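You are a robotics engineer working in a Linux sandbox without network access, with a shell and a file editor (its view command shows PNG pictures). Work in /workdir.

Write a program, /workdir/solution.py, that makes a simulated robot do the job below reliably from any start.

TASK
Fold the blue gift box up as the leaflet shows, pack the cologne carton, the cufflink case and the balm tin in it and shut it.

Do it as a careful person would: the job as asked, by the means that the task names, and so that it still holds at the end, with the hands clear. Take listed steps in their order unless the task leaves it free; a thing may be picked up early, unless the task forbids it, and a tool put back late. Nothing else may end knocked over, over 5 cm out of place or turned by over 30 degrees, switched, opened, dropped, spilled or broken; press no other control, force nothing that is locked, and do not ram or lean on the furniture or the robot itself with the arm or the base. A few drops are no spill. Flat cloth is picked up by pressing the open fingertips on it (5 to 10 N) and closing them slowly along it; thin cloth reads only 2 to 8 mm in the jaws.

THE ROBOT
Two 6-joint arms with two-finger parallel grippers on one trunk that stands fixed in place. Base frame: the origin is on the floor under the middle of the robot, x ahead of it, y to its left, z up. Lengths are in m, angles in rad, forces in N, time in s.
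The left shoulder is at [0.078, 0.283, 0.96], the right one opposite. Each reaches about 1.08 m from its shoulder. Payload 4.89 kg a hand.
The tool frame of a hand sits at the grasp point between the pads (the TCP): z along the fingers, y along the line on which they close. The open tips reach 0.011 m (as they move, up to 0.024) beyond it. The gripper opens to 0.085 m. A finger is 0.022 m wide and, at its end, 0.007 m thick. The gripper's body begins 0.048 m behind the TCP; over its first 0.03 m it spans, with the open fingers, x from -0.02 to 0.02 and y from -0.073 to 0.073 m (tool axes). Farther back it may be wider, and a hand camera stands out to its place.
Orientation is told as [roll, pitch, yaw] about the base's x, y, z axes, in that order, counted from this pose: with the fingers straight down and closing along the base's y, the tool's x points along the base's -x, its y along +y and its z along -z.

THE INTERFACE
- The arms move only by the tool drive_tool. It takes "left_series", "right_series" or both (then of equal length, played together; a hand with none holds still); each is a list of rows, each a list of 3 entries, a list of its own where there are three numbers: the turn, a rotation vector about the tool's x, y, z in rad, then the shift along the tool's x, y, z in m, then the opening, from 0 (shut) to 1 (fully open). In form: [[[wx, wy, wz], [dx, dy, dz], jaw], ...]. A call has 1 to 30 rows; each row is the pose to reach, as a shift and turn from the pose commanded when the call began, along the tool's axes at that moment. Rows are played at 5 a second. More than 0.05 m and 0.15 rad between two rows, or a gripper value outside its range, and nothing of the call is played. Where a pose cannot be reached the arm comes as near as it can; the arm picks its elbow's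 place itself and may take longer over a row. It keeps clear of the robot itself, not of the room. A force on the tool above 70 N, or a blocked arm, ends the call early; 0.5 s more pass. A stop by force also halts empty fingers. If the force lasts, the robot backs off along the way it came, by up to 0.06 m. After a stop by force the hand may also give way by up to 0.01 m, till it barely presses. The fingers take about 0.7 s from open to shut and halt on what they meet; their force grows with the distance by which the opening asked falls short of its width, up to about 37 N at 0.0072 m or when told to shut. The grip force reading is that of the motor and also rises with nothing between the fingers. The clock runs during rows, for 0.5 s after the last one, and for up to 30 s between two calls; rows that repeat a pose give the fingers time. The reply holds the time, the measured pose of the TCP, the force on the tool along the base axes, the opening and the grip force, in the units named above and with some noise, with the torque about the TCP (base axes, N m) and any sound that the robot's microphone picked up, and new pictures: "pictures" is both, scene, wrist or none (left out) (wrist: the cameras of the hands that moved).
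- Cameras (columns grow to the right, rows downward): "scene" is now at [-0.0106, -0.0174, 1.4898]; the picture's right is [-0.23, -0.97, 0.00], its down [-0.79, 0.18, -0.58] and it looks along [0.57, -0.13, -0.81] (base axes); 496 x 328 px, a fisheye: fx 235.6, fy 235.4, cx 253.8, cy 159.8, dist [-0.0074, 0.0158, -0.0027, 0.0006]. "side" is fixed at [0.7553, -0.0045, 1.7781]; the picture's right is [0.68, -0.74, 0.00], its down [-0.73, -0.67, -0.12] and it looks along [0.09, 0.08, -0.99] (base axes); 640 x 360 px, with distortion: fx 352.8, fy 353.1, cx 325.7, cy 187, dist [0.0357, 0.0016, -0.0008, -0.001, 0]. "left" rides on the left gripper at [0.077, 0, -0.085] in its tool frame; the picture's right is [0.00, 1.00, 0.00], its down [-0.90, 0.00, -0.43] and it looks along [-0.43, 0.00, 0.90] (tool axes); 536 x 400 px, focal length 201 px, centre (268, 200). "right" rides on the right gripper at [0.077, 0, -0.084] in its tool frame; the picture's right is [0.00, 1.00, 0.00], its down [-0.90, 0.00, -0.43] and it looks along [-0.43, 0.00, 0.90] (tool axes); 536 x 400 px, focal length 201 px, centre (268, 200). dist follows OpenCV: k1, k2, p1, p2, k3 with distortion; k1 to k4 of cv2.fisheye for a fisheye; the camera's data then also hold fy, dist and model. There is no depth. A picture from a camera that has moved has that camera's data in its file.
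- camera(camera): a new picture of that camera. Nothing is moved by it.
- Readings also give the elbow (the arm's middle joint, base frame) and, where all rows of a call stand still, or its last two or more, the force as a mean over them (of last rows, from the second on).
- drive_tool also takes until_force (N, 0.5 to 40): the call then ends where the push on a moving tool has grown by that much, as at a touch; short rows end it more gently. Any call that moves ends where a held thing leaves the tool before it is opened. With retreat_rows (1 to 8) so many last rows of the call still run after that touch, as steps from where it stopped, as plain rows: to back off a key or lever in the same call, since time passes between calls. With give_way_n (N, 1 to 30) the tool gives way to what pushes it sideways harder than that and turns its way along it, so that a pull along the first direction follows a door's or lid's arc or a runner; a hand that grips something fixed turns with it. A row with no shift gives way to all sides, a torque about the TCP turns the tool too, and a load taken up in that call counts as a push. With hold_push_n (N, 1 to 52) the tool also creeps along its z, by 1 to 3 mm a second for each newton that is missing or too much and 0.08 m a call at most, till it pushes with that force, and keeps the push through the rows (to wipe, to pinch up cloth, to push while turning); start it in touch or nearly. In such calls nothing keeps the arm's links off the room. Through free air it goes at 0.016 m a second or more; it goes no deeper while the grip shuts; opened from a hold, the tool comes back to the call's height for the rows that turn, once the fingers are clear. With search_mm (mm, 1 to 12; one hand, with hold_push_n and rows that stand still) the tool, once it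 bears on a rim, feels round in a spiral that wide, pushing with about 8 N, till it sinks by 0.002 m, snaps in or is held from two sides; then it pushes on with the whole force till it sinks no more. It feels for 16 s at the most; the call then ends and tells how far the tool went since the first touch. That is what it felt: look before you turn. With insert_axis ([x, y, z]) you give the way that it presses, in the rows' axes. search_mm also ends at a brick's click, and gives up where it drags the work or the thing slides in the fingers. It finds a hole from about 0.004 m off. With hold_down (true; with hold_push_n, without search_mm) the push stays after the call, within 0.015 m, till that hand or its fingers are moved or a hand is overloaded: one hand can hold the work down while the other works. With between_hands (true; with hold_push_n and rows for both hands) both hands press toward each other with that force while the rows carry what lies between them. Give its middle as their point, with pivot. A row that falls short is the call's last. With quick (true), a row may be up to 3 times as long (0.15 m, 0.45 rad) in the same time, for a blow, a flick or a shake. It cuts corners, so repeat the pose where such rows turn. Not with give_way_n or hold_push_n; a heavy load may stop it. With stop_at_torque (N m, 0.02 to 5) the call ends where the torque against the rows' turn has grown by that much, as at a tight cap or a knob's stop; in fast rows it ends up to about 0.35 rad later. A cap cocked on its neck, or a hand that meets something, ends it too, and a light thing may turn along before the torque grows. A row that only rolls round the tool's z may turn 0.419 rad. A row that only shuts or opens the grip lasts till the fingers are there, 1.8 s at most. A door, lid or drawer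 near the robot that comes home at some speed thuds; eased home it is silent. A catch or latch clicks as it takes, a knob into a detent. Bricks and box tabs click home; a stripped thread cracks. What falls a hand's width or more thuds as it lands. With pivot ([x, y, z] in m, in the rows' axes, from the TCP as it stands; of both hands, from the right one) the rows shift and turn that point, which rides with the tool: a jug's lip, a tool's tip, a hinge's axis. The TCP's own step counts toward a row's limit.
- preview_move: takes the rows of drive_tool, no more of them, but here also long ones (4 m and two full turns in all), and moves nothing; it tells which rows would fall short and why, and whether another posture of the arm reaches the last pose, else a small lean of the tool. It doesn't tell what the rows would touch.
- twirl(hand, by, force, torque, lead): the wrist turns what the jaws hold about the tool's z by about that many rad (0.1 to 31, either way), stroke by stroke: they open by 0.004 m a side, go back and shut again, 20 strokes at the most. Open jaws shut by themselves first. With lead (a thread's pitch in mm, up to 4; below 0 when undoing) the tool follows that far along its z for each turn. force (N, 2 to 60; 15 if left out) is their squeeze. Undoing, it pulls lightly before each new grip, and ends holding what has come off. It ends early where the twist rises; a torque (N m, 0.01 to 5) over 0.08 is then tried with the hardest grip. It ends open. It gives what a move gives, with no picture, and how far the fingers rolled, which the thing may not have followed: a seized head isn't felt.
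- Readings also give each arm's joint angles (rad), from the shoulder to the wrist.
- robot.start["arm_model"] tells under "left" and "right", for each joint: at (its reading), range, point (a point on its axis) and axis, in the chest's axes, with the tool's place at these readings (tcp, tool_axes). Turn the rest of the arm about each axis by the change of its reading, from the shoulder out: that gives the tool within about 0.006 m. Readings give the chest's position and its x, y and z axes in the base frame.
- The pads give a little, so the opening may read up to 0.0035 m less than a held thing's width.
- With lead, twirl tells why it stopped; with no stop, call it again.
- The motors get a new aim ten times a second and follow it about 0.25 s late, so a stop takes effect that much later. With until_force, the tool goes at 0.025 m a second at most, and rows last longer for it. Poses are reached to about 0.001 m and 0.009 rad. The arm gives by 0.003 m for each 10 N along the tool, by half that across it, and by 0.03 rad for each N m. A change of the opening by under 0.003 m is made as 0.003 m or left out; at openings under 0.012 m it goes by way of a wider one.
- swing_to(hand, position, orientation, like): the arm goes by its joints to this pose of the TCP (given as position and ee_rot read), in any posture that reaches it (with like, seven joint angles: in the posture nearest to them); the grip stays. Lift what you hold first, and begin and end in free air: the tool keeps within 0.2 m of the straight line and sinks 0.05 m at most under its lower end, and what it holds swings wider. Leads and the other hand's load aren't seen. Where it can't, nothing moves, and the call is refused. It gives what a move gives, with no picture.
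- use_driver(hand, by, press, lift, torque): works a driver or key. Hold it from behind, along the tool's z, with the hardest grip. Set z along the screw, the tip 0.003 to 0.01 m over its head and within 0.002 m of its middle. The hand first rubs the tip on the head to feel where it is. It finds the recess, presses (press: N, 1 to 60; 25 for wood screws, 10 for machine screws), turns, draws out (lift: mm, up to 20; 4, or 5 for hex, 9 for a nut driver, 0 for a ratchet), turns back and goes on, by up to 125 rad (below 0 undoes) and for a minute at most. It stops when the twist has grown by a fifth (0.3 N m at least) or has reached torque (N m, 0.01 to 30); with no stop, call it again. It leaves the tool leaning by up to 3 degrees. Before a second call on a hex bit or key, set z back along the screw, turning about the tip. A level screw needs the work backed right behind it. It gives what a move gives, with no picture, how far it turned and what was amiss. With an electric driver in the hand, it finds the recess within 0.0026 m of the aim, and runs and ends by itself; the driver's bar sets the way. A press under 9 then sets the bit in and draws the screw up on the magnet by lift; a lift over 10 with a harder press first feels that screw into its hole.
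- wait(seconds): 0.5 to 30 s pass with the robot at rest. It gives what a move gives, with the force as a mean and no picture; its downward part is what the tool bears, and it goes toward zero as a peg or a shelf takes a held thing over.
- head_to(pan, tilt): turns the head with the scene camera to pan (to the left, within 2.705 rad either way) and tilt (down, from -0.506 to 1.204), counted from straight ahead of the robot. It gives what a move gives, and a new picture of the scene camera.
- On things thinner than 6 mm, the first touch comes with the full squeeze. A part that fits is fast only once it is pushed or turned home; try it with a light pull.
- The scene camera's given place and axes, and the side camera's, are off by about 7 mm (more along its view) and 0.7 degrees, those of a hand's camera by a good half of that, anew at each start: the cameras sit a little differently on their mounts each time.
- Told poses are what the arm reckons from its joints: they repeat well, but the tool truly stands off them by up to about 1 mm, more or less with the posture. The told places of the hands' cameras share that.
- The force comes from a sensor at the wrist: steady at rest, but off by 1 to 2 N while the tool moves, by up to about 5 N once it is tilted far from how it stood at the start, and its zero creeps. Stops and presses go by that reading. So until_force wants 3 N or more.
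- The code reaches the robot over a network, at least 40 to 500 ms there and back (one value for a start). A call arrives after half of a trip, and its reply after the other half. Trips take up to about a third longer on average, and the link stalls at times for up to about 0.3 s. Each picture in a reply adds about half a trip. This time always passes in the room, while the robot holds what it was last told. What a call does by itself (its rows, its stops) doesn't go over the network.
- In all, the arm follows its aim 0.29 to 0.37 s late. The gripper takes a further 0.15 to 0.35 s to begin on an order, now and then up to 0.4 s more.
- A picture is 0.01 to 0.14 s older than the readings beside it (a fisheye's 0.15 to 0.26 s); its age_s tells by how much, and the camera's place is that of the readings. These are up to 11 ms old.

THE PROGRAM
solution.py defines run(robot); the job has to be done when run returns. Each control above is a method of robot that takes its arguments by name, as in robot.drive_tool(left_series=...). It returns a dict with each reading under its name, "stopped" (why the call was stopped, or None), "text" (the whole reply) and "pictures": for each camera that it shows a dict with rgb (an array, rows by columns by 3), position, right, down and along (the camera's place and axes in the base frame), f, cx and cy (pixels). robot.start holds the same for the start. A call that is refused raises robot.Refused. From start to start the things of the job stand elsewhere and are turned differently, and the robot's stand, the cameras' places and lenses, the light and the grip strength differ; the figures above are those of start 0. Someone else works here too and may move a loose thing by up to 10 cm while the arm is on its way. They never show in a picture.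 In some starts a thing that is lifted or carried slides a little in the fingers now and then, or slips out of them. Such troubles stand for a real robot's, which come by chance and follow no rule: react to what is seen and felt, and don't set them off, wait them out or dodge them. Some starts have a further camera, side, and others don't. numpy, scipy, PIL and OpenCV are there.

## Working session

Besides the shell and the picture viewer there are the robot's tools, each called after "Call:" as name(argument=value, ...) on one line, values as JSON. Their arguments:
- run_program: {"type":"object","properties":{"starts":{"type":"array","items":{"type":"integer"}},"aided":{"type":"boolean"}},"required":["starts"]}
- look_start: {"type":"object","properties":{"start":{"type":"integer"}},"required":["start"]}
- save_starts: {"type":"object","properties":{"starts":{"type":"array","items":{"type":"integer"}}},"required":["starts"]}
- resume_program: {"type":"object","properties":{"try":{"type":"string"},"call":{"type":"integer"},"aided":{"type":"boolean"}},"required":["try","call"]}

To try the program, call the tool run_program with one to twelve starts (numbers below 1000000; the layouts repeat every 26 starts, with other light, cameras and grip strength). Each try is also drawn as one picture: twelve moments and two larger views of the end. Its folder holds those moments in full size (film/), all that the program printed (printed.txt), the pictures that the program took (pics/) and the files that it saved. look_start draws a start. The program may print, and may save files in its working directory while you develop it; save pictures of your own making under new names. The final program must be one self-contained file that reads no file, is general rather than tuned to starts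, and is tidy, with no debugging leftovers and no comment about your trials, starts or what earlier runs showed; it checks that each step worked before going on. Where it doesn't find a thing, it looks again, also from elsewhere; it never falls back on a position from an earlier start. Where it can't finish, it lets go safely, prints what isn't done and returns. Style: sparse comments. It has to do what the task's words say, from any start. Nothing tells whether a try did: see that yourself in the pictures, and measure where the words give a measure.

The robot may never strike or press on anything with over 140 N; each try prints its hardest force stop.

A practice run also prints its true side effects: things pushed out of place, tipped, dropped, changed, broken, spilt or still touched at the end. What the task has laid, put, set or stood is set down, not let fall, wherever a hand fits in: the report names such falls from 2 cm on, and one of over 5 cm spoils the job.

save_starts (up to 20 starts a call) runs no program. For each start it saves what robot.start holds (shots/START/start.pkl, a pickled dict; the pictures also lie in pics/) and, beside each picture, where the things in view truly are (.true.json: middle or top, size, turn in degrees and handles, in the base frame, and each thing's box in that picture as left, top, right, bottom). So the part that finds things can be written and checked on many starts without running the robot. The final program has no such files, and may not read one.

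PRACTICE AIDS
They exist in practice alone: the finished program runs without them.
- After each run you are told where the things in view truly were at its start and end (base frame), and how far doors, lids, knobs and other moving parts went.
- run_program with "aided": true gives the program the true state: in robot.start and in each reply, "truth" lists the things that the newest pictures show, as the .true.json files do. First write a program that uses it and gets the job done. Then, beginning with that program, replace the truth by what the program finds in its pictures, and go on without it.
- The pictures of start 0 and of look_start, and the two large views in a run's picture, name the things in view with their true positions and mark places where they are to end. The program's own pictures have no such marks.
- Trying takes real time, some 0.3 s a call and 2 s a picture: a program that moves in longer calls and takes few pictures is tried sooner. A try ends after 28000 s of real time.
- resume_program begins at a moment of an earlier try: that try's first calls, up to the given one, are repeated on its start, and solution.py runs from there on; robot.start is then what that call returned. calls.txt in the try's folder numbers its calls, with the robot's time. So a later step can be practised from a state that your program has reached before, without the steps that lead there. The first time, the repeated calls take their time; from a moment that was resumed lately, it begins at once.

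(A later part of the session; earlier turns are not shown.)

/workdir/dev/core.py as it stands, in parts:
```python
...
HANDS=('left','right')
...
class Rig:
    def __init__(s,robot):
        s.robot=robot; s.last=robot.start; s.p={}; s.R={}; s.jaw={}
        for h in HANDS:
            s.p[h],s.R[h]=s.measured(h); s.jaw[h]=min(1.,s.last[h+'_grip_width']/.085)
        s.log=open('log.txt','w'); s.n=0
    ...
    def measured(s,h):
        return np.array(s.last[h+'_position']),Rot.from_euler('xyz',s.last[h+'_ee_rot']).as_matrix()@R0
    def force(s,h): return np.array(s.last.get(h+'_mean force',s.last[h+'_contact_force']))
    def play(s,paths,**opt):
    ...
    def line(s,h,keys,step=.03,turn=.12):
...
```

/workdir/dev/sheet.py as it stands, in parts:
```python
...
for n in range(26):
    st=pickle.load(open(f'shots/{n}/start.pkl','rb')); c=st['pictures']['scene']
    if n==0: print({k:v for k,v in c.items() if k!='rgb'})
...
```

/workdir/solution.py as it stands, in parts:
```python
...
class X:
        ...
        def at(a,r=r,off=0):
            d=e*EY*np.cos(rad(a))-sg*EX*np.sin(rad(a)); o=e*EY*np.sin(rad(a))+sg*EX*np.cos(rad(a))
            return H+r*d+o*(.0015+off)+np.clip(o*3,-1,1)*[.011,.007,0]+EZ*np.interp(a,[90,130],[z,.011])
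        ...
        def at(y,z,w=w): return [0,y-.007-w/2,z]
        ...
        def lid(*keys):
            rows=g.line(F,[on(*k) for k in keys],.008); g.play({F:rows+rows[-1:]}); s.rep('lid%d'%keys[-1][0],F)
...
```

View /workdir/v/lay.png

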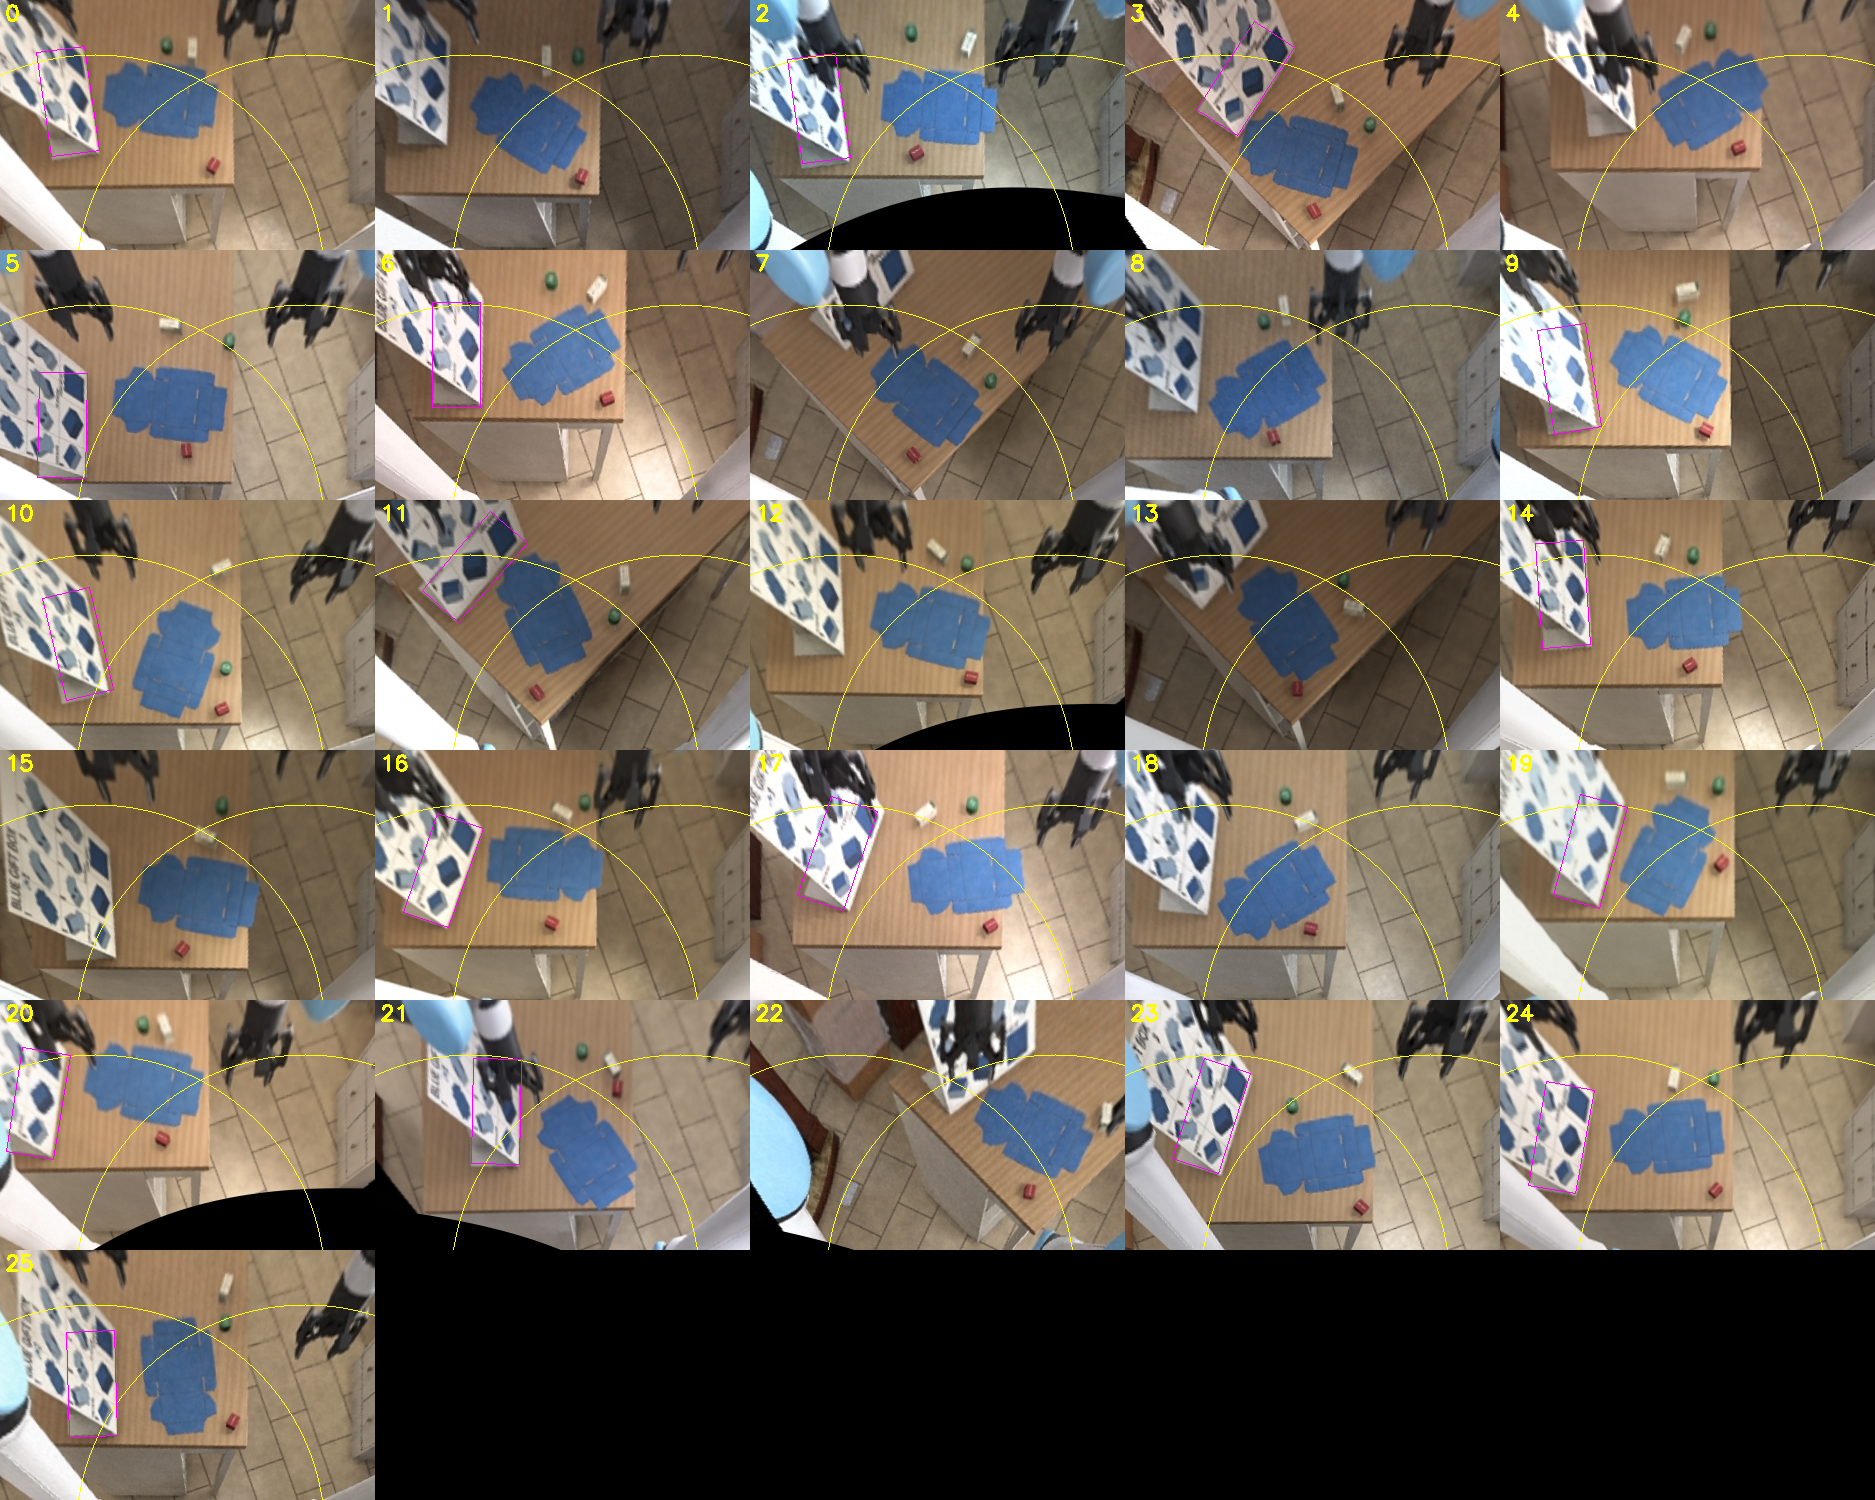

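```bash
cd /workdir; mkdir -p src
cat > src/a_base.py <<'E'
"""Folds the blue gift box as its leaflet shows, packs the three gifts and shuts the lid."""
import itertools

import cv2
import numpy as np
from scipy.optimize import least_squares, minimize
from scipy.spatial import cKDTree
from scipy.spatial.transform import Rotation

LEFT, RIGHT = HANDS = ('left', 'right')
OTHER = {LEFT: RIGHT, RIGHT: LEFT}
OUTWARD = {LEFT: 1, RIGHT: -1}
EX, EY, EZ = np.eye(3)
FULL_OPENING = .085
rad = np.radians


class Trouble(Exception):
    """A step did not go as it should."""


def rot(vector):
    return Rotation.from_rotvec(vector).as_matrix()


def unit(v):
    return v / np.maximum(np.linalg.norm(v, axis=-1, keepdims=True), 1e-9)


def sin(degrees):
    return np.sin(rad(degrees))


def cos(degrees):
    return np.cos(rad(degrees))


def wrap(angle, period=2 * np.pi):
    return (angle + period / 2) % period - period / 2


def turned(xy, angle):
    x, y = np.moveaxis(np.asarray(xy, float), -1, 0)
    return np.stack([x * np.cos(angle) - y * np.sin(angle), x * np.sin(angle) + y * np.cos(angle)], -1)


# A place is [x, y, z, yaw]: a level frame, such as that of the box.
# A pose is [fingertip x, y, z, lean toward x, lean toward y, heading, opening].
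# At heading 0 the hand's camera is on the -x side and the jaws close along y.

def pose(tip, lean=(0, 0), heading=0, opening=0.):
    return np.r_[tip, rad(lean), rad(heading), opening]


def points_at(place, points):
    points = np.asarray(points, float)
    return np.concatenate([turned(points[..., :2], place[3]), points[..., 2:]], -1) + place[:points.shape[-1]]


def points_in(place, points):
    points = np.asarray(points, float) - place[:np.shape(points)[-1]]
    return np.concatenate([turned(points[..., :2], -place[3]), points[..., 2:]], -1)


def poses_at(place, poses):
    poses = np.array(poses, float)
    poses[..., :3] = points_at(place, poses[..., :3])
    poses[..., 3:5] = turned(poses[..., 3:5], place[3])
    poses[..., 5] += place[3]
    return poses


def shifted(at, by=0., opening=None):
    return np.r_[at[:3] + by, at[3:6], at[6] if opening is None else opening]


def tool_axes(poses):
    zero = np.zeros_like(poses[..., 0])
    tilt = rot(np.stack([-poses[..., 4], poses[..., 3], zero], -1))
    return tilt @ rot(np.stack([zero, zero, poses[..., 5]], -1)) * [-1, 1, -1]


def finger_reach(opening):
    return np.interp(opening / FULL_OPENING, [0, .25, .5, .75, 1], [.024, .0235, .0215, .0175, .011])


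def tool_frame(poses):
    axes = tool_axes(poses)
    return poses[..., :3] - axes[..., 2] * finger_reach(poses[..., 6])[..., None], axes


def steps_through(keys, pace=.04):
    rows = [np.asarray(keys[0], float)]
    for key in keys[1:]:
        d = key - rows[-1]
        turn = np.linalg.norm(d[3:5]) + abs(d[5])
        count = int(max(1, np.ceil((np.linalg.norm(d[:3]) + .024 * turn) / pace - 1e-6), np.ceil(turn / .14)))
        rows += list(np.linspace(rows[-1], key, count + 1)[1:])
    return np.array(rows[1:])


class Arm:
    """An arm in its elbow-up posture, covered with balls."""
    UPPER, FORE, OFFSET, WRIST, TOOL = .425, .392, .134, .1, .242
    LINKS = [(.055, 6), (.062, 3), (.042, 8), (.043, 4), (.043, 3), (.043, 2)]
    # x, y, z in the tool frame, radius, share of the opening added to y, share of the fingers' reach added to z
    HAND = np.array(
        [(0, 0, z, .041, 0, 0) for z in (-.085, -.115, -.145, -.18)]
        + [(.081, 0, -.095, .029, 0, 0), (.055, 0, -.12, .02, 0, 0), (-.042, 0, -.12, .02, 0, 0)]
        + [(0, s * y, z, r, s * wide, long) for y, z, r, wide, long in [
            (.047, -.066, .019, .125, 0), (.036, -.068, .017, .275, 1), (.016, -.05, .017, .5, 1),
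            (.003, -.028, .011, .5, 1), (.002, -.01, .01, .5, 1)] for s in (-1, 1)])
    RADII = np.r_[np.repeat(*zip(*LINKS)), HAND[:, 3]]

    def __init__(self, hand, poses):
        poses = np.atleast_2d(poses)
        tcp, axes = tool_frame(poses)
        along = axes[..., 2]
        shoulder = np.array([.06, .42 * OUTWARD[hand], .96])
        flange = tcp - along * self.TOOL
        x, y, _ = (flange - shoulder).T
        pan = np.arctan2(y, x) + OUTWARD[hand] * np.arcsin(np.minimum(1, self.OFFSET / np.hypot(x, y)))
        out = np.c_[np.cos(pan), np.sin(pan), 0 * pan]
        side = np.cross(EZ, out)
        inward = -OUTWARD[hand] * side
        pitch_axis = np.cross(along, side)
        bend = np.linalg.norm(pitch_axis, axis=1)
        pitch_axis = unit(pitch_axis)
        wrist = flange - self.WRIST * pitch_axis
        fore_end = wrist - .127 * inward
        u, v = ((fore_end - shoulder) * out).sum(1), fore_end[:, 2] - shoulder[2]
        span = np.hypot(u, v)
        lift = np.arctan2(v, u) + np.arccos(np.clip(
            (self.UPPER ** 2 + span ** 2 - self.FORE ** 2) / (2 * self.UPPER * span), -1, 1))
        elbow = shoulder + self.UPPER * (out * np.cos(lift)[:, None] + EZ * np.sin(lift)[:, None])
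        roll = np.arctan2((np.cross(axes[..., 0], pitch_axis) * along).sum(1), -(axes[..., 0] * pitch_axis).sum(1))
        self.slack = np.min([self.UPPER + self.FORE - .008 - span, span - .25, (bend - .35) * .2,
                             (2.95 - abs(roll)) * .1, (3.2 - abs(poses[:, 5] - pan)) * .1], 0)
        links = [(shoulder + .138 * inward, elbow + .138 * inward), (elbow, elbow + .14 * inward),
                 (elbow, fore_end), (fore_end - .02 * inward, wrist), (wrist - .01 * pitch_axis, flange),
                 (flange - .02 * along, flange + .03 * along)]
        opening = poses[:, 6, None]
        hand_balls = np.stack([self.HAND[:, 0] + 0 * opening, self.HAND[:, 1] + self.HAND[:, 4] * opening,
                               self.HAND[:, 2] + self.HAND[:, 5] * finger_reach(opening)], -1)
        self.balls = np.concatenate([np.linspace(a, b, n, axis=1) for (a, b), (_, n) in zip(links, self.LINKS)]
                                    + [tcp[:, None] + hand_balls @ axes.transpose(0, 2, 1)], 1)

    def gap_to_arm(self, other):
        a, b = self.balls, other.balls
        square = (a * a).sum(2)[:, :, None] + (b * b).sum(2)[:, None] - 2 * a @ b.transpose(0, 2, 1)
        return (np.sqrt(np.maximum(square, 0)) - self.RADII[:, None] - self.RADII).min((1, 2))

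    def gap_to_things(self, things):
        if things is None:
            return np.ones(len(self.balls))
        return (things.query(self.balls, distance_upper_bound=.11)[0] - self.RADII).min(1).clip(max=.048)

    def gap_to_table(self, height):
        return (self.balls[:, :-4, 2] - self.RADII[:-4]).min(1) - height


class Rig:
    """Moves the hands through poses and keeps track of what they were last told."""

    def __init__(self, robot):
        self.robot = robot
        self.reading = robot.start
        self.pose = {}
        self.obstacles = None
        self.clicks = 0
        for hand in HANDS:
            self.pose[hand] = self.measured(hand, min(FULL_OPENING, self.width(hand)))

    def width(self, hand):
        return self.reading[hand + '_grip_width']

    def force(self, hand):
        return np.array(self.reading.get(hand + '_mean force', self.reading[hand + '_contact_force']))

    def measured(self, hand, opening=None):
        opening = self.pose[hand][6] if opening is None else opening
        turn = Rotation.from_euler('xyz', self.reading[hand + '_ee_rot']).as_matrix()
        up = turn[:, 2]
        lean = unit(up[:2]) * np.arccos(min(1., up[2]))
        level = rot([lean[1], -lean[0], 0]) @ turn
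        before = self.pose[hand][5] if hand in self.pose else 0
        heading = before + wrap(np.arctan2(level[1, 0], level[0, 0]) - before)
        return np.r_[self.reading[hand + '_position'] - up * finger_reach(opening), lean, heading, opening]

    def room(self, hand, rows):
        """The least margin of reach, to the other arm and to the obstacles over these poses."""
        arm = Arm(hand, rows)
        other = Arm(OTHER[hand], self.pose[OTHER[hand]])
        return np.min([arm.slack + .01, arm.gap_to_arm(other), arm.gap_to_things(self.obstacles)], 0)

    def move(self, hand, *keys, pace=.04, still=0, **options):
        """Goes through the keys; False if the call was stopped before their end."""
        rows = steps_through([self.pose[hand], *keys], pace)
        room = self.room(hand, np.vstack([self.pose[hand], rows]))
        if room.min() < min(0, room[0]) - .004:
            raise Trouble(f'the {hand} arm has no room for its move')
        return self.play(hand, np.vstack([rows] + [rows[-1]] * still), **options)

    def play(self, hand, rows, pictures=None, **options):
        for start in range(0, len(rows), 30):
            part = rows[start:start + 30]
            here, axes = tool_frame(self.pose[hand])
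            tcps, turns = tool_frame(part)
            series = [[turn.tolist(), shift.tolist(), float(np.clip(opening / FULL_OPENING, 0, 1))]
                      for turn, shift, opening in
                      zip(Rotation.from_matrix(axes.T @ turns).as_rotvec(), (tcps - here) @ axes, part[:, 6])]
            if pictures and start + 30 >= len(rows):
                options['pictures'] = pictures
            self.note(self.robot.drive_tool(**{hand + '_series': series}, **options))
            self.pose[hand] = part[-1].copy()
            now, load = self.measured(hand), np.linalg.norm(self.force(hand))
            off = now - self.pose[hand]
            if self.reading['stopped']:
                for each in HANDS:
                    self.pose[each] = self.measured(each)
                return False
            if np.linalg.norm(off[:3]) > .005 + .0008 * load or np.linalg.norm(off[3:6]) > .08:
                self.pose[hand] = now
                return False
        return True

    def must(self, hand, *keys, **options):
        if not self.move(hand, *keys, **options):
            raise Trouble(f'the {hand} hand was held up on its way')

    def settle(self, hand):
        """In free air, takes the measured pose for the commanded one if they have drifted apart."""
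        off = self.measured(hand) - self.pose[hand]
        if np.linalg.norm(off[:3]) > .0015 or np.linalg.norm(off[3:6]) > .015:
            self.pose[hand] += off

    def wait(self, seconds):
        self.note(self.robot.wait(seconds=seconds))

    def note(self, reading):
        self.reading = reading
        self.clicks += sum(line.count('click') for line in reading['text'].split('\n') if line.startswith('heard'))
E
cat > src/t_survey.py <<'E'


def coarse(pic):
    X,Y=np.meshgrid(np.arange(.2,1.2,.008),np.arange(-.8,.8,.008),indexing='ij'); P=np.stack([X,Y,X*0+.74],-1)
    q=(P-pic['position'])@np.array([pic['right'],pic['down'],pic['along']]).T
    r=np.hypot(q[...,0],q[...,1]); t=np.arctan2(r,q[...,2]); s=t/r
    im=cv2.remap(pic['rgb'],(pic['f']*q[...,0]*s+pic['cx']).astype('f'),(pic['f']*q[...,1]*s+pic['cy']).astype('f'),1).astype('f')
    b=((im[...,2]-im[...,0])/(im[...,2]+im[...,0]+10)>.28).astype('f')
    i=np.unravel_index(cv2.GaussianBlur(b,(0,0),12).argmax(),b.shape); return P[i]
def viewpoint(hand,target,dist,heading,toward):
    for tilt in range(0,50,5):
        p=pose(target,unit(toward)*tilt,heading); A=tool_axes(p)
        p[:3]=target-A[:,2]*(dist-.109)-A[:,0]*.05; p[2]=max(p[2],1.05)
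        if Arm(hand,p).slack[0]>.02: return p
def run(robot):
    import pickle
    g=Rig(robot); C=coarse(robot.start['pictures']['scene']); out=[('scene',robot.start['pictures']['scene'],dict(g.pose))]
    home={h:pose([.45,.45*OUTWARD[h],1.1]) for h in HANDS}
    for h in HANDS:
        p=g.pose[h].copy(); p[2]=max(p[2],1.06); g.must(h,p,home[h])
    r=robot.head_to(pan=float(np.arctan2(C[1]+.1,C[0])),tilt=.82); out.append(('scene',r['pictures']['scene'],dict(g.pose)))
    for h in HANDS:
        s=OUTWARD[h]; tw=np.array([.06,.42*s])-C[:2]
        for heading,off in((0,[-.03,.1*s,0]),(-90*s,[.05,.04*s,0])):
            g.must(h,viewpoint(h,C+off,.42,heading,tw),still=2,pictures='wrist'); out.append((h,g.reading['pictures'][h],dict(g.pose)))
            print(h,g.pose[h].round(3),((g.measured(h)-g.pose[h])*1e3).round(1))
        g.must(h,home[h])
    pickle.dump(out,open('views.pkl','wb'))
E
cat > src/mk <<'E'
#!/bin/sh
cd /workdir/src; cat "$@" > ../solution.py; python3 -m py_compile ../solution.py
E
chmod +x src/mk; src/mk a_base.py t_survey.py
python3 - <<'E'
import sys; sys.path.insert(0,'/workdir')
import numpy as np
exec(open('/workdir/dev/core.py').read()); exec(open('/workdir/dev/kin.py').read())
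old=balls_of
import solution as S
for h in S.HANDS:
    p=S.pose([.7,.1,.76],(-10,25),40,.03); t,A=S.tool_frame(p); a=S.Arm(h,p); sl,b=old(h,t,A,.03/.085)
    print(sl,a.slack,np.abs(b[:26,:3]-a.balls[0,:26]).max(),len(b),a.balls.shape,A.round(2)[:,[0,2]].T)
E
```

```text
0.11359748747778611 [0.11359749] 0.00694700366753781 43 (1, 43, 3) [[-0.78 -0.61  0.14]
 [ 0.17 -0.42 -0.89]]
0.04898135202061127 [0.04898135] 0.005531920036615456 43 (1, 43, 3) [[-0.78 -0.61  0.14]
 [ 0.17 -0.42 -0.89]]
```

Call:
run_program(starts=[0,13,17,22])

```text
start 0: the program ran to its end; ended at 30 s after 9 calls; force stops 0; side effects: none; picture: runs/027_start0/film.png
truly, at the start (base frame, m): blue gift box middle [0.809, 0.103, 0.741], turned -8.0 degrees; cologne carton middle [0.99, 0.021, 0.751], turned -3.0 degrees; blue gift box inside top [0.809, 0.105, 0.743], turned -8.0 degrees; cufflink case middle [0.535, -0.058, 0.751], turned -31.0 degrees; balm tin middle [1.02, 0.122, 0.75], turned 142.0 degrees; gift box leaflet middle [0.794, 0.528, 0.873], turned 8.0 degrees; blue gift box left lid wing middle [0.728, 0.295, 0.741], turned to 0.0 degrees (shut 90.0, open 0.0); blue gift box lid flap middle [0.844, 0.358, 0.741], turned to -0.0 degrees (shut 90.0, open 0.0); blue gift box lid middle [0.833, 0.278, 0.741], turned to -0.0 degrees (shut 90.0, open 0.0); blue gift box left back ear middle [0.705, 0.208, 0.741], turned to 0.0 degrees (shut 90.0, open 0.0); blue gift box back wall middle [0.822, 0.193, 0.741], turned to -0.0 degrees (shut 90.0, open 0.0); blue gift box right lid wing middle [0.939, 0.266, 0.741], turned to 0.0 degrees (shut 90.0, open 0.0); blue gift box left side middle [0.692, 0.119, 0.741], turned to -0.0 degrees (shut 90.0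, open 0.0); blue gift box right back ear middle [0.938, 0.176, 0.741], turned to 0.0 degrees (shut 90.0, open 0.0); blue gift box left front ear middle [0.68, 0.03, 0.741], turned to -0.0 degrees (shut 90.0, open 0.0); blue gift box inner wall middle [0.789, -0.046, 0.741], turned to -0.0 degrees (shut 90.0, open 0.0)
truly, at the end (base frame, m): blue gift box middle [0.809, 0.103, 0.741], turned -8.0 degrees; cologne carton middle [0.99, 0.021, 0.751], turned -3.0 degrees; blue gift box inside top [0.809, 0.105, 0.743], turned -8.0 degrees; cufflink case middle [0.535, -0.058, 0.751], turned -31.0 degrees; balm tin middle [1.02, 0.122, 0.75], turned 142.0 degrees
truly, parts that move: blue gift box left lid wing turns from 90 (shut) to 0 (open) degrees: 0 at the start, 0 to 0 on the way, 0 at the end; blue gift box lid flap turns from 90 (shut) to 0 (open) degrees: -0 at the start, -0 to -0 on the way, -0 at the end; blue gift box lid turns from 90 (shut) to 0 (open) degrees: -0 at the start, -0 to -0 on the way, -0 at the end; blue gift box left back ear turns from 90 (shut) to 0 (open) degrees: 0 at the start, 0 to 0 on the way, 0 at the end; blue gift box back wall turns from 90 (shut) to 0 (open) degrees: -0 at the start, -0 to -0 on the way, -0 at the end; blue gift box right lid wing turns from 90 (shut) to 0 (open) degrees: 0 at the start, 0 to 0 on the way, 0 at the end; blue gift box left side turns from 90 (shut) to 0 (open) degrees: -0 at the start, -0 to -0 on the way, -0 at the end; blue gift box right back ear turns from 90 (shut) to 0 (open) degrees: 0 at the start, 0 to 0 on the way, 0 at the end
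left [ 0.82   0.26   1.051 -0.     0.     0.     0.   ] [ 0.3 -0.3 -0.4  5.   2.  -2.   0. ]
left [ 0.824  0.159  1.051 -0.082  0.029 -1.571  0.   ] [-0.6 -0.2  0.   3.4  2.3 -2.   0. ]
right [ 0.777  0.026  1.053 -0.137 -0.108  0.     0.   ] [ 0.  -0.1  0.   0.9  5.6 -2.   0. ]
right [ 0.765  0.103  1.05  -0.275 -0.215  1.571  0.   ] [-0.  -0.1  0.2 -2.1 -4.1 -1.6  0. ]

start 13: the program ran to its end; ended at 32 s after 9 calls; force stops 0; side effects: none; picture: runs/027_start13/film.png
truly, at the start (base frame, m): blue gift box middle [0.659, 0.121, 0.741], turned -56.0 degrees; cologne carton middle [0.749, -0.119, 0.751], turned 79.0 degrees; blue gift box inside top [0.661, 0.122, 0.743], turned -56.0 degrees; cufflink case middle [0.434, 0.107, 0.751], turned -1.0 degrees; balm tin middle [0.86, -0.074, 0.75], turned -38.0 degrees; blue gift box left side middle [0.593, 0.219, 0.741], turned to -0.0 degrees (shut 90.0, open 0.0); blue gift box left front ear middle [0.518, 0.168, 0.741], turned to -0.0 degrees (shut 90.0, open 0.0); blue gift box left back ear middle [0.667, 0.269, 0.741], turned to 0.0 degrees (shut 90.0, open 0.0); blue gift box right front ear middle [0.651, -0.027, 0.741], turned to -0.0 degrees (shut 90.0, open 0.0); blue gift box left lid wing middle [0.747, 0.31, 0.741], turned to 0.0 degrees (shut 90.0, open 0.0); blue gift box right side middle [0.726, 0.023, 0.741], turned to -0.0 degrees (shut 90.0, open 0.0); blue gift box front wall middle [0.584, 0.07, 0.741], turned to -0.0 degrees (shut 90.0, open 0.0); blue gift box back wall middle [0.734, 0.172, 0.741], turned to -0.0 degrees (shut 90.0, open 0.0); blue gift box wall top middle [0.56, 0.053, 0.741], turned to -0.0 degrees (shut 90.0, open 0.0); blue gift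 box inner wall middle [0.535, 0.036, 0.741], turned to -0.0 degrees (shut 90.0, open 0.0); blue gift box lid middle [0.805, 0.22, 0.741], turned to -0.0 degrees (shut 90.0, open 0.0)
truly, at the end (base frame, m): blue gift box middle [0.659, 0.121, 0.741], turned -56.0 degrees; cologne carton middle [0.749, -0.119, 0.751], turned 79.0 degrees; blue gift box inside top [0.661, 0.122, 0.743], turned -56.0 degrees; cufflink case middle [0.434, 0.107, 0.751], turned -1.0 degrees; balm tin middle [0.86, -0.074, 0.75], turned -38.0 degrees
truly, parts that move: blue gift box left side turns from 90 (shut) to 0 (open) degrees: -0 at the start, -0 to -0 on the way, -0 at the end; blue gift box left front ear turns from 90 (shut) to 0 (open) degrees: -0 at the start, -0 to -0 on the way, -0 at the end; blue gift box left back ear turns from 90 (shut) to 0 (open) degrees: 0 at the start, 0 to 0 on the way, 0 at the end; blue gift box right front ear turns from 90 (shut) to 0 (open) degrees: -0 at the start, -0 to -0 on the way, -0 at the end; blue gift box left lid wing turns from 90 (shut) to 0 (open) degrees: 0 at the start, 0 to 0 on the way, 0 at the end; blue gift box right side turns from 90 (shut) to 0 (open) degrees: -0 at the start, -0 to -0 on the way, -0 at the end; blue gift box front wall turns from 90 (shut) to 0 (open) degrees: -0 at the start, -0 to -0 on the way, -0 at the end; blue gift box back wall turns from 90 (shut) to 0 (open) degrees: -0 at the start, -0 to -0 on the way, -0 at the end
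left [ 0.716  0.244  1.051 -0.     0.     0.     0.   ] [-0.2 -0.7  0.2 -2.  -2.   0.   0. ]
left [ 0.746  0.134  1.051 -0.     0.    -1.571  0.   ] [-0.1 -0.5  0.6 -2.  -2.  -1.2  0. ]
right [ 0.716  0.044  1.051 -0.    -0.     0.     0.   ] [-0.8 -0.2 -0.5 -0.   2.   2.   0. ]
right [ 0.705  0.118  1.052 -0.131 -0.116  1.571  0.   ] [-0.5 -0.3 -0.1  0.5  0.1  2.7  0. ]

start 17: the program ran to its end; ended at 31 s after 9 calls; force stops 0; side effects: none; picture: runs/027_start17/film.png
truly, at the start (base frame, m): blue gift box middle [0.701, -0.09, 0.741], turned 7.0 degrees; cologne carton middle [0.93, 0.124, 0.751], turned 132.0 degrees; blue gift box inside top [0.701, -0.089, 0.743], turned 7.0 degrees; cufflink case middle [0.493, -0.139, 0.751], turned -58.0 degrees; balm tin middle [0.967, -0.061, 0.75], turned -138.0 degrees; blue gift box left front ear middle [0.595, -0.194, 0.741], turned to -0.0 degrees (shut 90.0, open 0.0); blue gift box inner wall middle [0.72, -0.239, 0.741], turned to -0.0 degrees (shut 90.0, open 0.0); blue gift box wall top middle [0.716, -0.21, 0.741], turned to -0.0 degrees (shut 90.0, open 0.0); blue gift box left side middle [0.584, -0.105, 0.741], turned to 0.0 degrees (shut 90.0, open 0.0); blue gift box front wall middle [0.713, -0.18, 0.741], turned to -0.0 degrees (shut 90.0, open 0.0); blue gift box lid flap middle [0.669, 0.165, 0.741], turned to -0.0 degrees (shut 90.0, open 0.0); blue gift box left lid wing middle [0.573, 0.074, 0.741], turned to 0.0 degrees (shut 90.0, open 0.0); blue gift box left back ear middle [0.573, -0.016, 0.741], turned to 0.0 degrees (shut 90.0, open 0.0); blue gift box lid middle [0.679, 0.085, 0.741], turned to -0.0 degrees (shut 90.0, open 0.0); blue gift box right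 front ear middle [0.83, -0.165, 0.741], turned to -0.0 degrees (shut 90.0, open 0.0); gift box leaflet middle [0.786, 0.45, 0.873], turned -19.0 degrees
truly, at the end (base frame, m): blue gift box middle [0.701, -0.09, 0.741], turned 7.0 degrees; cologne carton middle [0.93, 0.124, 0.751], turned 132.0 degrees; blue gift box inside top [0.701, -0.089, 0.743], turned 7.0 degrees; cufflink case middle [0.493, -0.139, 0.751], turned -58.0 degrees; balm tin middle [0.967, -0.061, 0.75], turned -138.0 degrees; gift box leaflet middle [0.786, 0.45, 0.873], turned -19.0 degrees
truly, parts that move: blue gift box left front ear turns from 90 (shut) to 0 (open) degrees: -0 at the start, -0 to -0 on the way, -0 at the end; blue gift box inner wall turns from 90 (shut) to 0 (open) degrees: -0 at the start, -0 to -0 on the way, -0 at the end; blue gift box wall top turns from 90 (shut) to 0 (open) degrees: -0 at the start, -0 to -0 on the way, -0 at the end; blue gift box left side turns from 90 (shut) to 0 (open) degrees: 0 at the start, 0 to 0 on the way, 0 at the end; blue gift box front wall turns from 90 (shut) to 0 (open) degrees: -0 at the start, -0 to -0 on the way, -0 at the end; blue gift box lid flap turns from 90 (shut) to 0 (open) degrees: -0 at the start, -0 to -0 on the way, -0 at the end; blue gift box left lid wing turns from 90 (shut) to 0 (open) degrees: 0 at the start, 0 to 0 on the way, 0 at the end; blue gift box left back ear turns from 90 (shut) to 0 (open) degrees: 0 at the start, 0 to 0 on the way, 0 at the end
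left [ 0.716  0.028  1.051 -0.     0.     0.     0.   ] [-0.1  0.4 -0.3 -2.  -3.   0.   0. ]
left [ 0.724 -0.065  1.052 -0.069  0.053 -1.571  0.   ] [ 0.1  0.5  0.1  1.  -4.5  1.5  0. ]
right [ 0.716 -0.172  1.051 -0.    -0.     0.     0.   ] [ 0.2  0.3 -0.1  2.   0.   0.   0. ]
right [ 0.746 -0.062  1.051 -0.    -0.     1.571  0.   ] [-0.   0.3 -0.1  2.  -3.  -3.8  0. ]

start 22: the program ran to its end; ended at 29 s after 9 calls; force stops 0; side effects: none; picture: runs/027_start22/film.png
truly, at the start (base frame, m): blue gift box middle [0.661, -0.351, 0.741], turned -26.0 degrees; cologne carton middle [0.718, -0.58, 0.751], turned -5.0 degrees; blue gift box inside top [0.662, -0.35, 0.743], turned -26.0 degrees; cufflink case middle [0.428, -0.293, 0.751], turned 171.0 degrees; balm tin middle [0.734, -0.739, 0.75], turned -144.0 degrees; blue gift box left lid wing middle [0.642, -0.144, 0.741], turned to 0.0 degrees (shut 90.0, open 0.0); blue gift box left front ear middle [0.516, -0.382, 0.741], turned to -0.0 degrees (shut 90.0, open 0.0); blue gift box left back ear middle [0.593, -0.219, 0.741], turned to 0.0 degrees (shut 90.0, open 0.0); blue gift box inner wall middle [0.596, -0.487, 0.741], turned to -0.0 degrees (shut 90.0, open 0.0); blue gift box wall top middle [0.609, -0.46, 0.741], turned to -0.0 degrees (shut 90.0, open 0.0); blue gift box left side middle [0.554, -0.3, 0.741], turned to -0.0 degrees (shut 90.0, open 0.0); blue gift box front wall middle [0.622, -0.433, 0.741], turned to -0.0 degrees (shut 90.0, open 0.0); blue gift box lid flap middle [0.772, -0.119, 0.741], turned to -0.0 degrees (shut 90.0, open 0.0); blue gift box lid middle [0.737, -0.192, 0.741], turned to -0.0 degrees (shut 90.0, open 0.0); blue gift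 box back wall middle [0.7, -0.269, 0.741], turned to -0.0 degrees (shut 90.0, open 0.0); blue gift box right front ear middle [0.729, -0.483, 0.741], turned to -0.0 degrees (shut 90.0, open 0.0)
truly, at the end (base frame, m): blue gift box middle [0.661, -0.351, 0.741], turned -26.0 degrees; cologne carton middle [0.718, -0.58, 0.751], turned -5.0 degrees; blue gift box inside top [0.662, -0.35, 0.743], turned -26.0 degrees; cufflink case middle [0.428, -0.293, 0.751], turned 171.0 degrees; balm tin middle [0.734, -0.739, 0.75], turned -144.0 degrees; blue gift box left front ear middle [0.516, -0.382, 0.741], turned to -0.0 degrees (shut 90.0, open 0.0); blue gift box inner wall middle [0.596, -0.487, 0.741], turned to -0.0 degrees (shut 90.0, open 0.0); blue gift box wall top middle [0.609, -0.46, 0.741], turned to -0.0 degrees (shut 90.0, open 0.0); blue gift box front wall middle [0.622, -0.433, 0.741], turned to -0.0 degrees (shut 90.0, open 0.0); blue gift box left side middle [0.554, -0.3, 0.741], turned to -0.0 degrees (shut 90.0, open 0.0)
truly, parts that move: blue gift box left lid wing turns from 90 (shut) to 0 (open) degrees: 0 at the start, 0 to 0 on the way, 0 at the end; blue gift box left front ear turns from 90 (shut) to 0 (open) degrees: -0 at the start, -0 to -0 on the way, -0 at the end; blue gift box left back ear turns from 90 (shut) to 0 (open) degrees: 0 at the start, 0 to 0 on the way, 0 at the end; blue gift box inner wall turns from 90 (shut) to 0 (open) degrees: -0 at the start, -0 to -0 on the way, -0 at the end; blue gift box wall top turns from 90 (shut) to 0 (open) degrees: -0 at the start, -0 to -0 on the way, -0 at the end; blue gift box left side turns from 90 (shut) to 0 (open) degrees: -0 at the start, -0 to -0 on the way, -0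 at the end; blue gift box front wall turns from 90 (shut) to 0 (open) degrees: -0 at the start, -0 to -0 on the way, -0 at the end; blue gift box lid flap turns from 90 (shut) to 0 (open) degrees: -0 at the start, -0 to -0 on the way, -0 at the end
left [ 0.665 -0.194  1.052 -0.111  0.135  0.     0.   ] [-0.7 -0.2 -0.3 -2.  -4.8  2.6  0. ]
left [ 0.661 -0.262  1.05  -0.221  0.27  -1.571  0.   ] [-0.3 -0.6  0.  -2.4 -4.7  0.2  0. ]
right [ 0.7   -0.436  1.051 -0.    -0.     0.     0.   ] [ 0.2 -0.8  0.2 -0.   4.   2.   0. ]
right [ 0.73  -0.326  1.051 -0.    -0.     1.571  0.   ] [ 0.3 -0.5  0.  -0.  -5.  -3.8  0. ]
```

```bash
cd /workdir; for d in $(ls -d runs/* | tail -4); do cat $d/printed.txt; done
```

```text
left [ 0.82   0.26   1.051 -0.     0.     0.     0.   ] [ 0.3 -0.3 -0.4  5.   2.  -2.   0. ]
left [ 0.824  0.159  1.051 -0.082  0.029 -1.571  0.   ] [-0.6 -0.2  0.   3.4  2.3 -2.   0. ]
right [ 0.777  0.026  1.053 -0.137 -0.108  0.     0.   ] [ 0.  -0.1  0.   0.9  5.6 -2.   0. ]
right [ 0.765  0.103  1.05  -0.275 -0.215  1.571  0.   ] [-0.  -0.1  0.2 -2.1 -4.1 -1.6  0. ]
left [ 0.716  0.244  1.051 -0.     0.     0.     0.   ] [-0.2 -0.7  0.2 -2.  -2.   0.   0. ]
left [ 0.746  0.134  1.051 -0.     0.    -1.571  0.   ] [-0.1 -0.5  0.6 -2.  -2.  -1.2  0. ]
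right [ 0.716  0.044  1.051 -0.    -0.     0.     0.   ] [-0.8 -0.2 -0.5 -0.   2.   2.   0. ]
right [ 0.705  0.118  1.052 -0.131 -0.116  1.571  0.   ] [-0.5 -0.3 -0.1  0.5  0.1  2.7  0. ]
left [ 0.716  0.028  1.051 -0.     0.     0.     0.   ] [-0.1  0.4 -0.3 -2.  -3.   0.   0. ]
left [ 0.724 -0.065  1.052 -0.069  0.053 -1.571  0.   ] [ 0.1  0.5  0.1  1.  -4.5  1.5  0. ]
right [ 0.716 -0.172  1.051 -0.    -0.     0.     0.   ] [ 0.2  0.3 -0.1  2.   0.   0.   0. ]
right [ 0.746 -0.062  1.051 -0.    -0.     1.571  0.   ] [-0.   0.3 -0.1  2.  -3.  -3.8  0. ]
left [ 0.665 -0.194  1.052 -0.111  0.135  0.     0.   ] [-0.7 -0.2 -0.3 -2.  -4.8  2.6  0. ]
left [ 0.661 -0.262  1.05  -0.221  0.27  -1.571  0.   ] [-0.3 -0.6  0.  -2.4 -4.7  0.2  0. ]
right [ 0.7   -0.436  1.051 -0.    -0.     0.     0.   ] [ 0.2 -0.8  0.2 -0.   4.   2.   0. ]
right [ 0.73  -0.326  1.051 -0.    -0.     1.571  0.   ] [ 0.3 -0.5  0.  -0.  -5.  -3.8  0. ]
```

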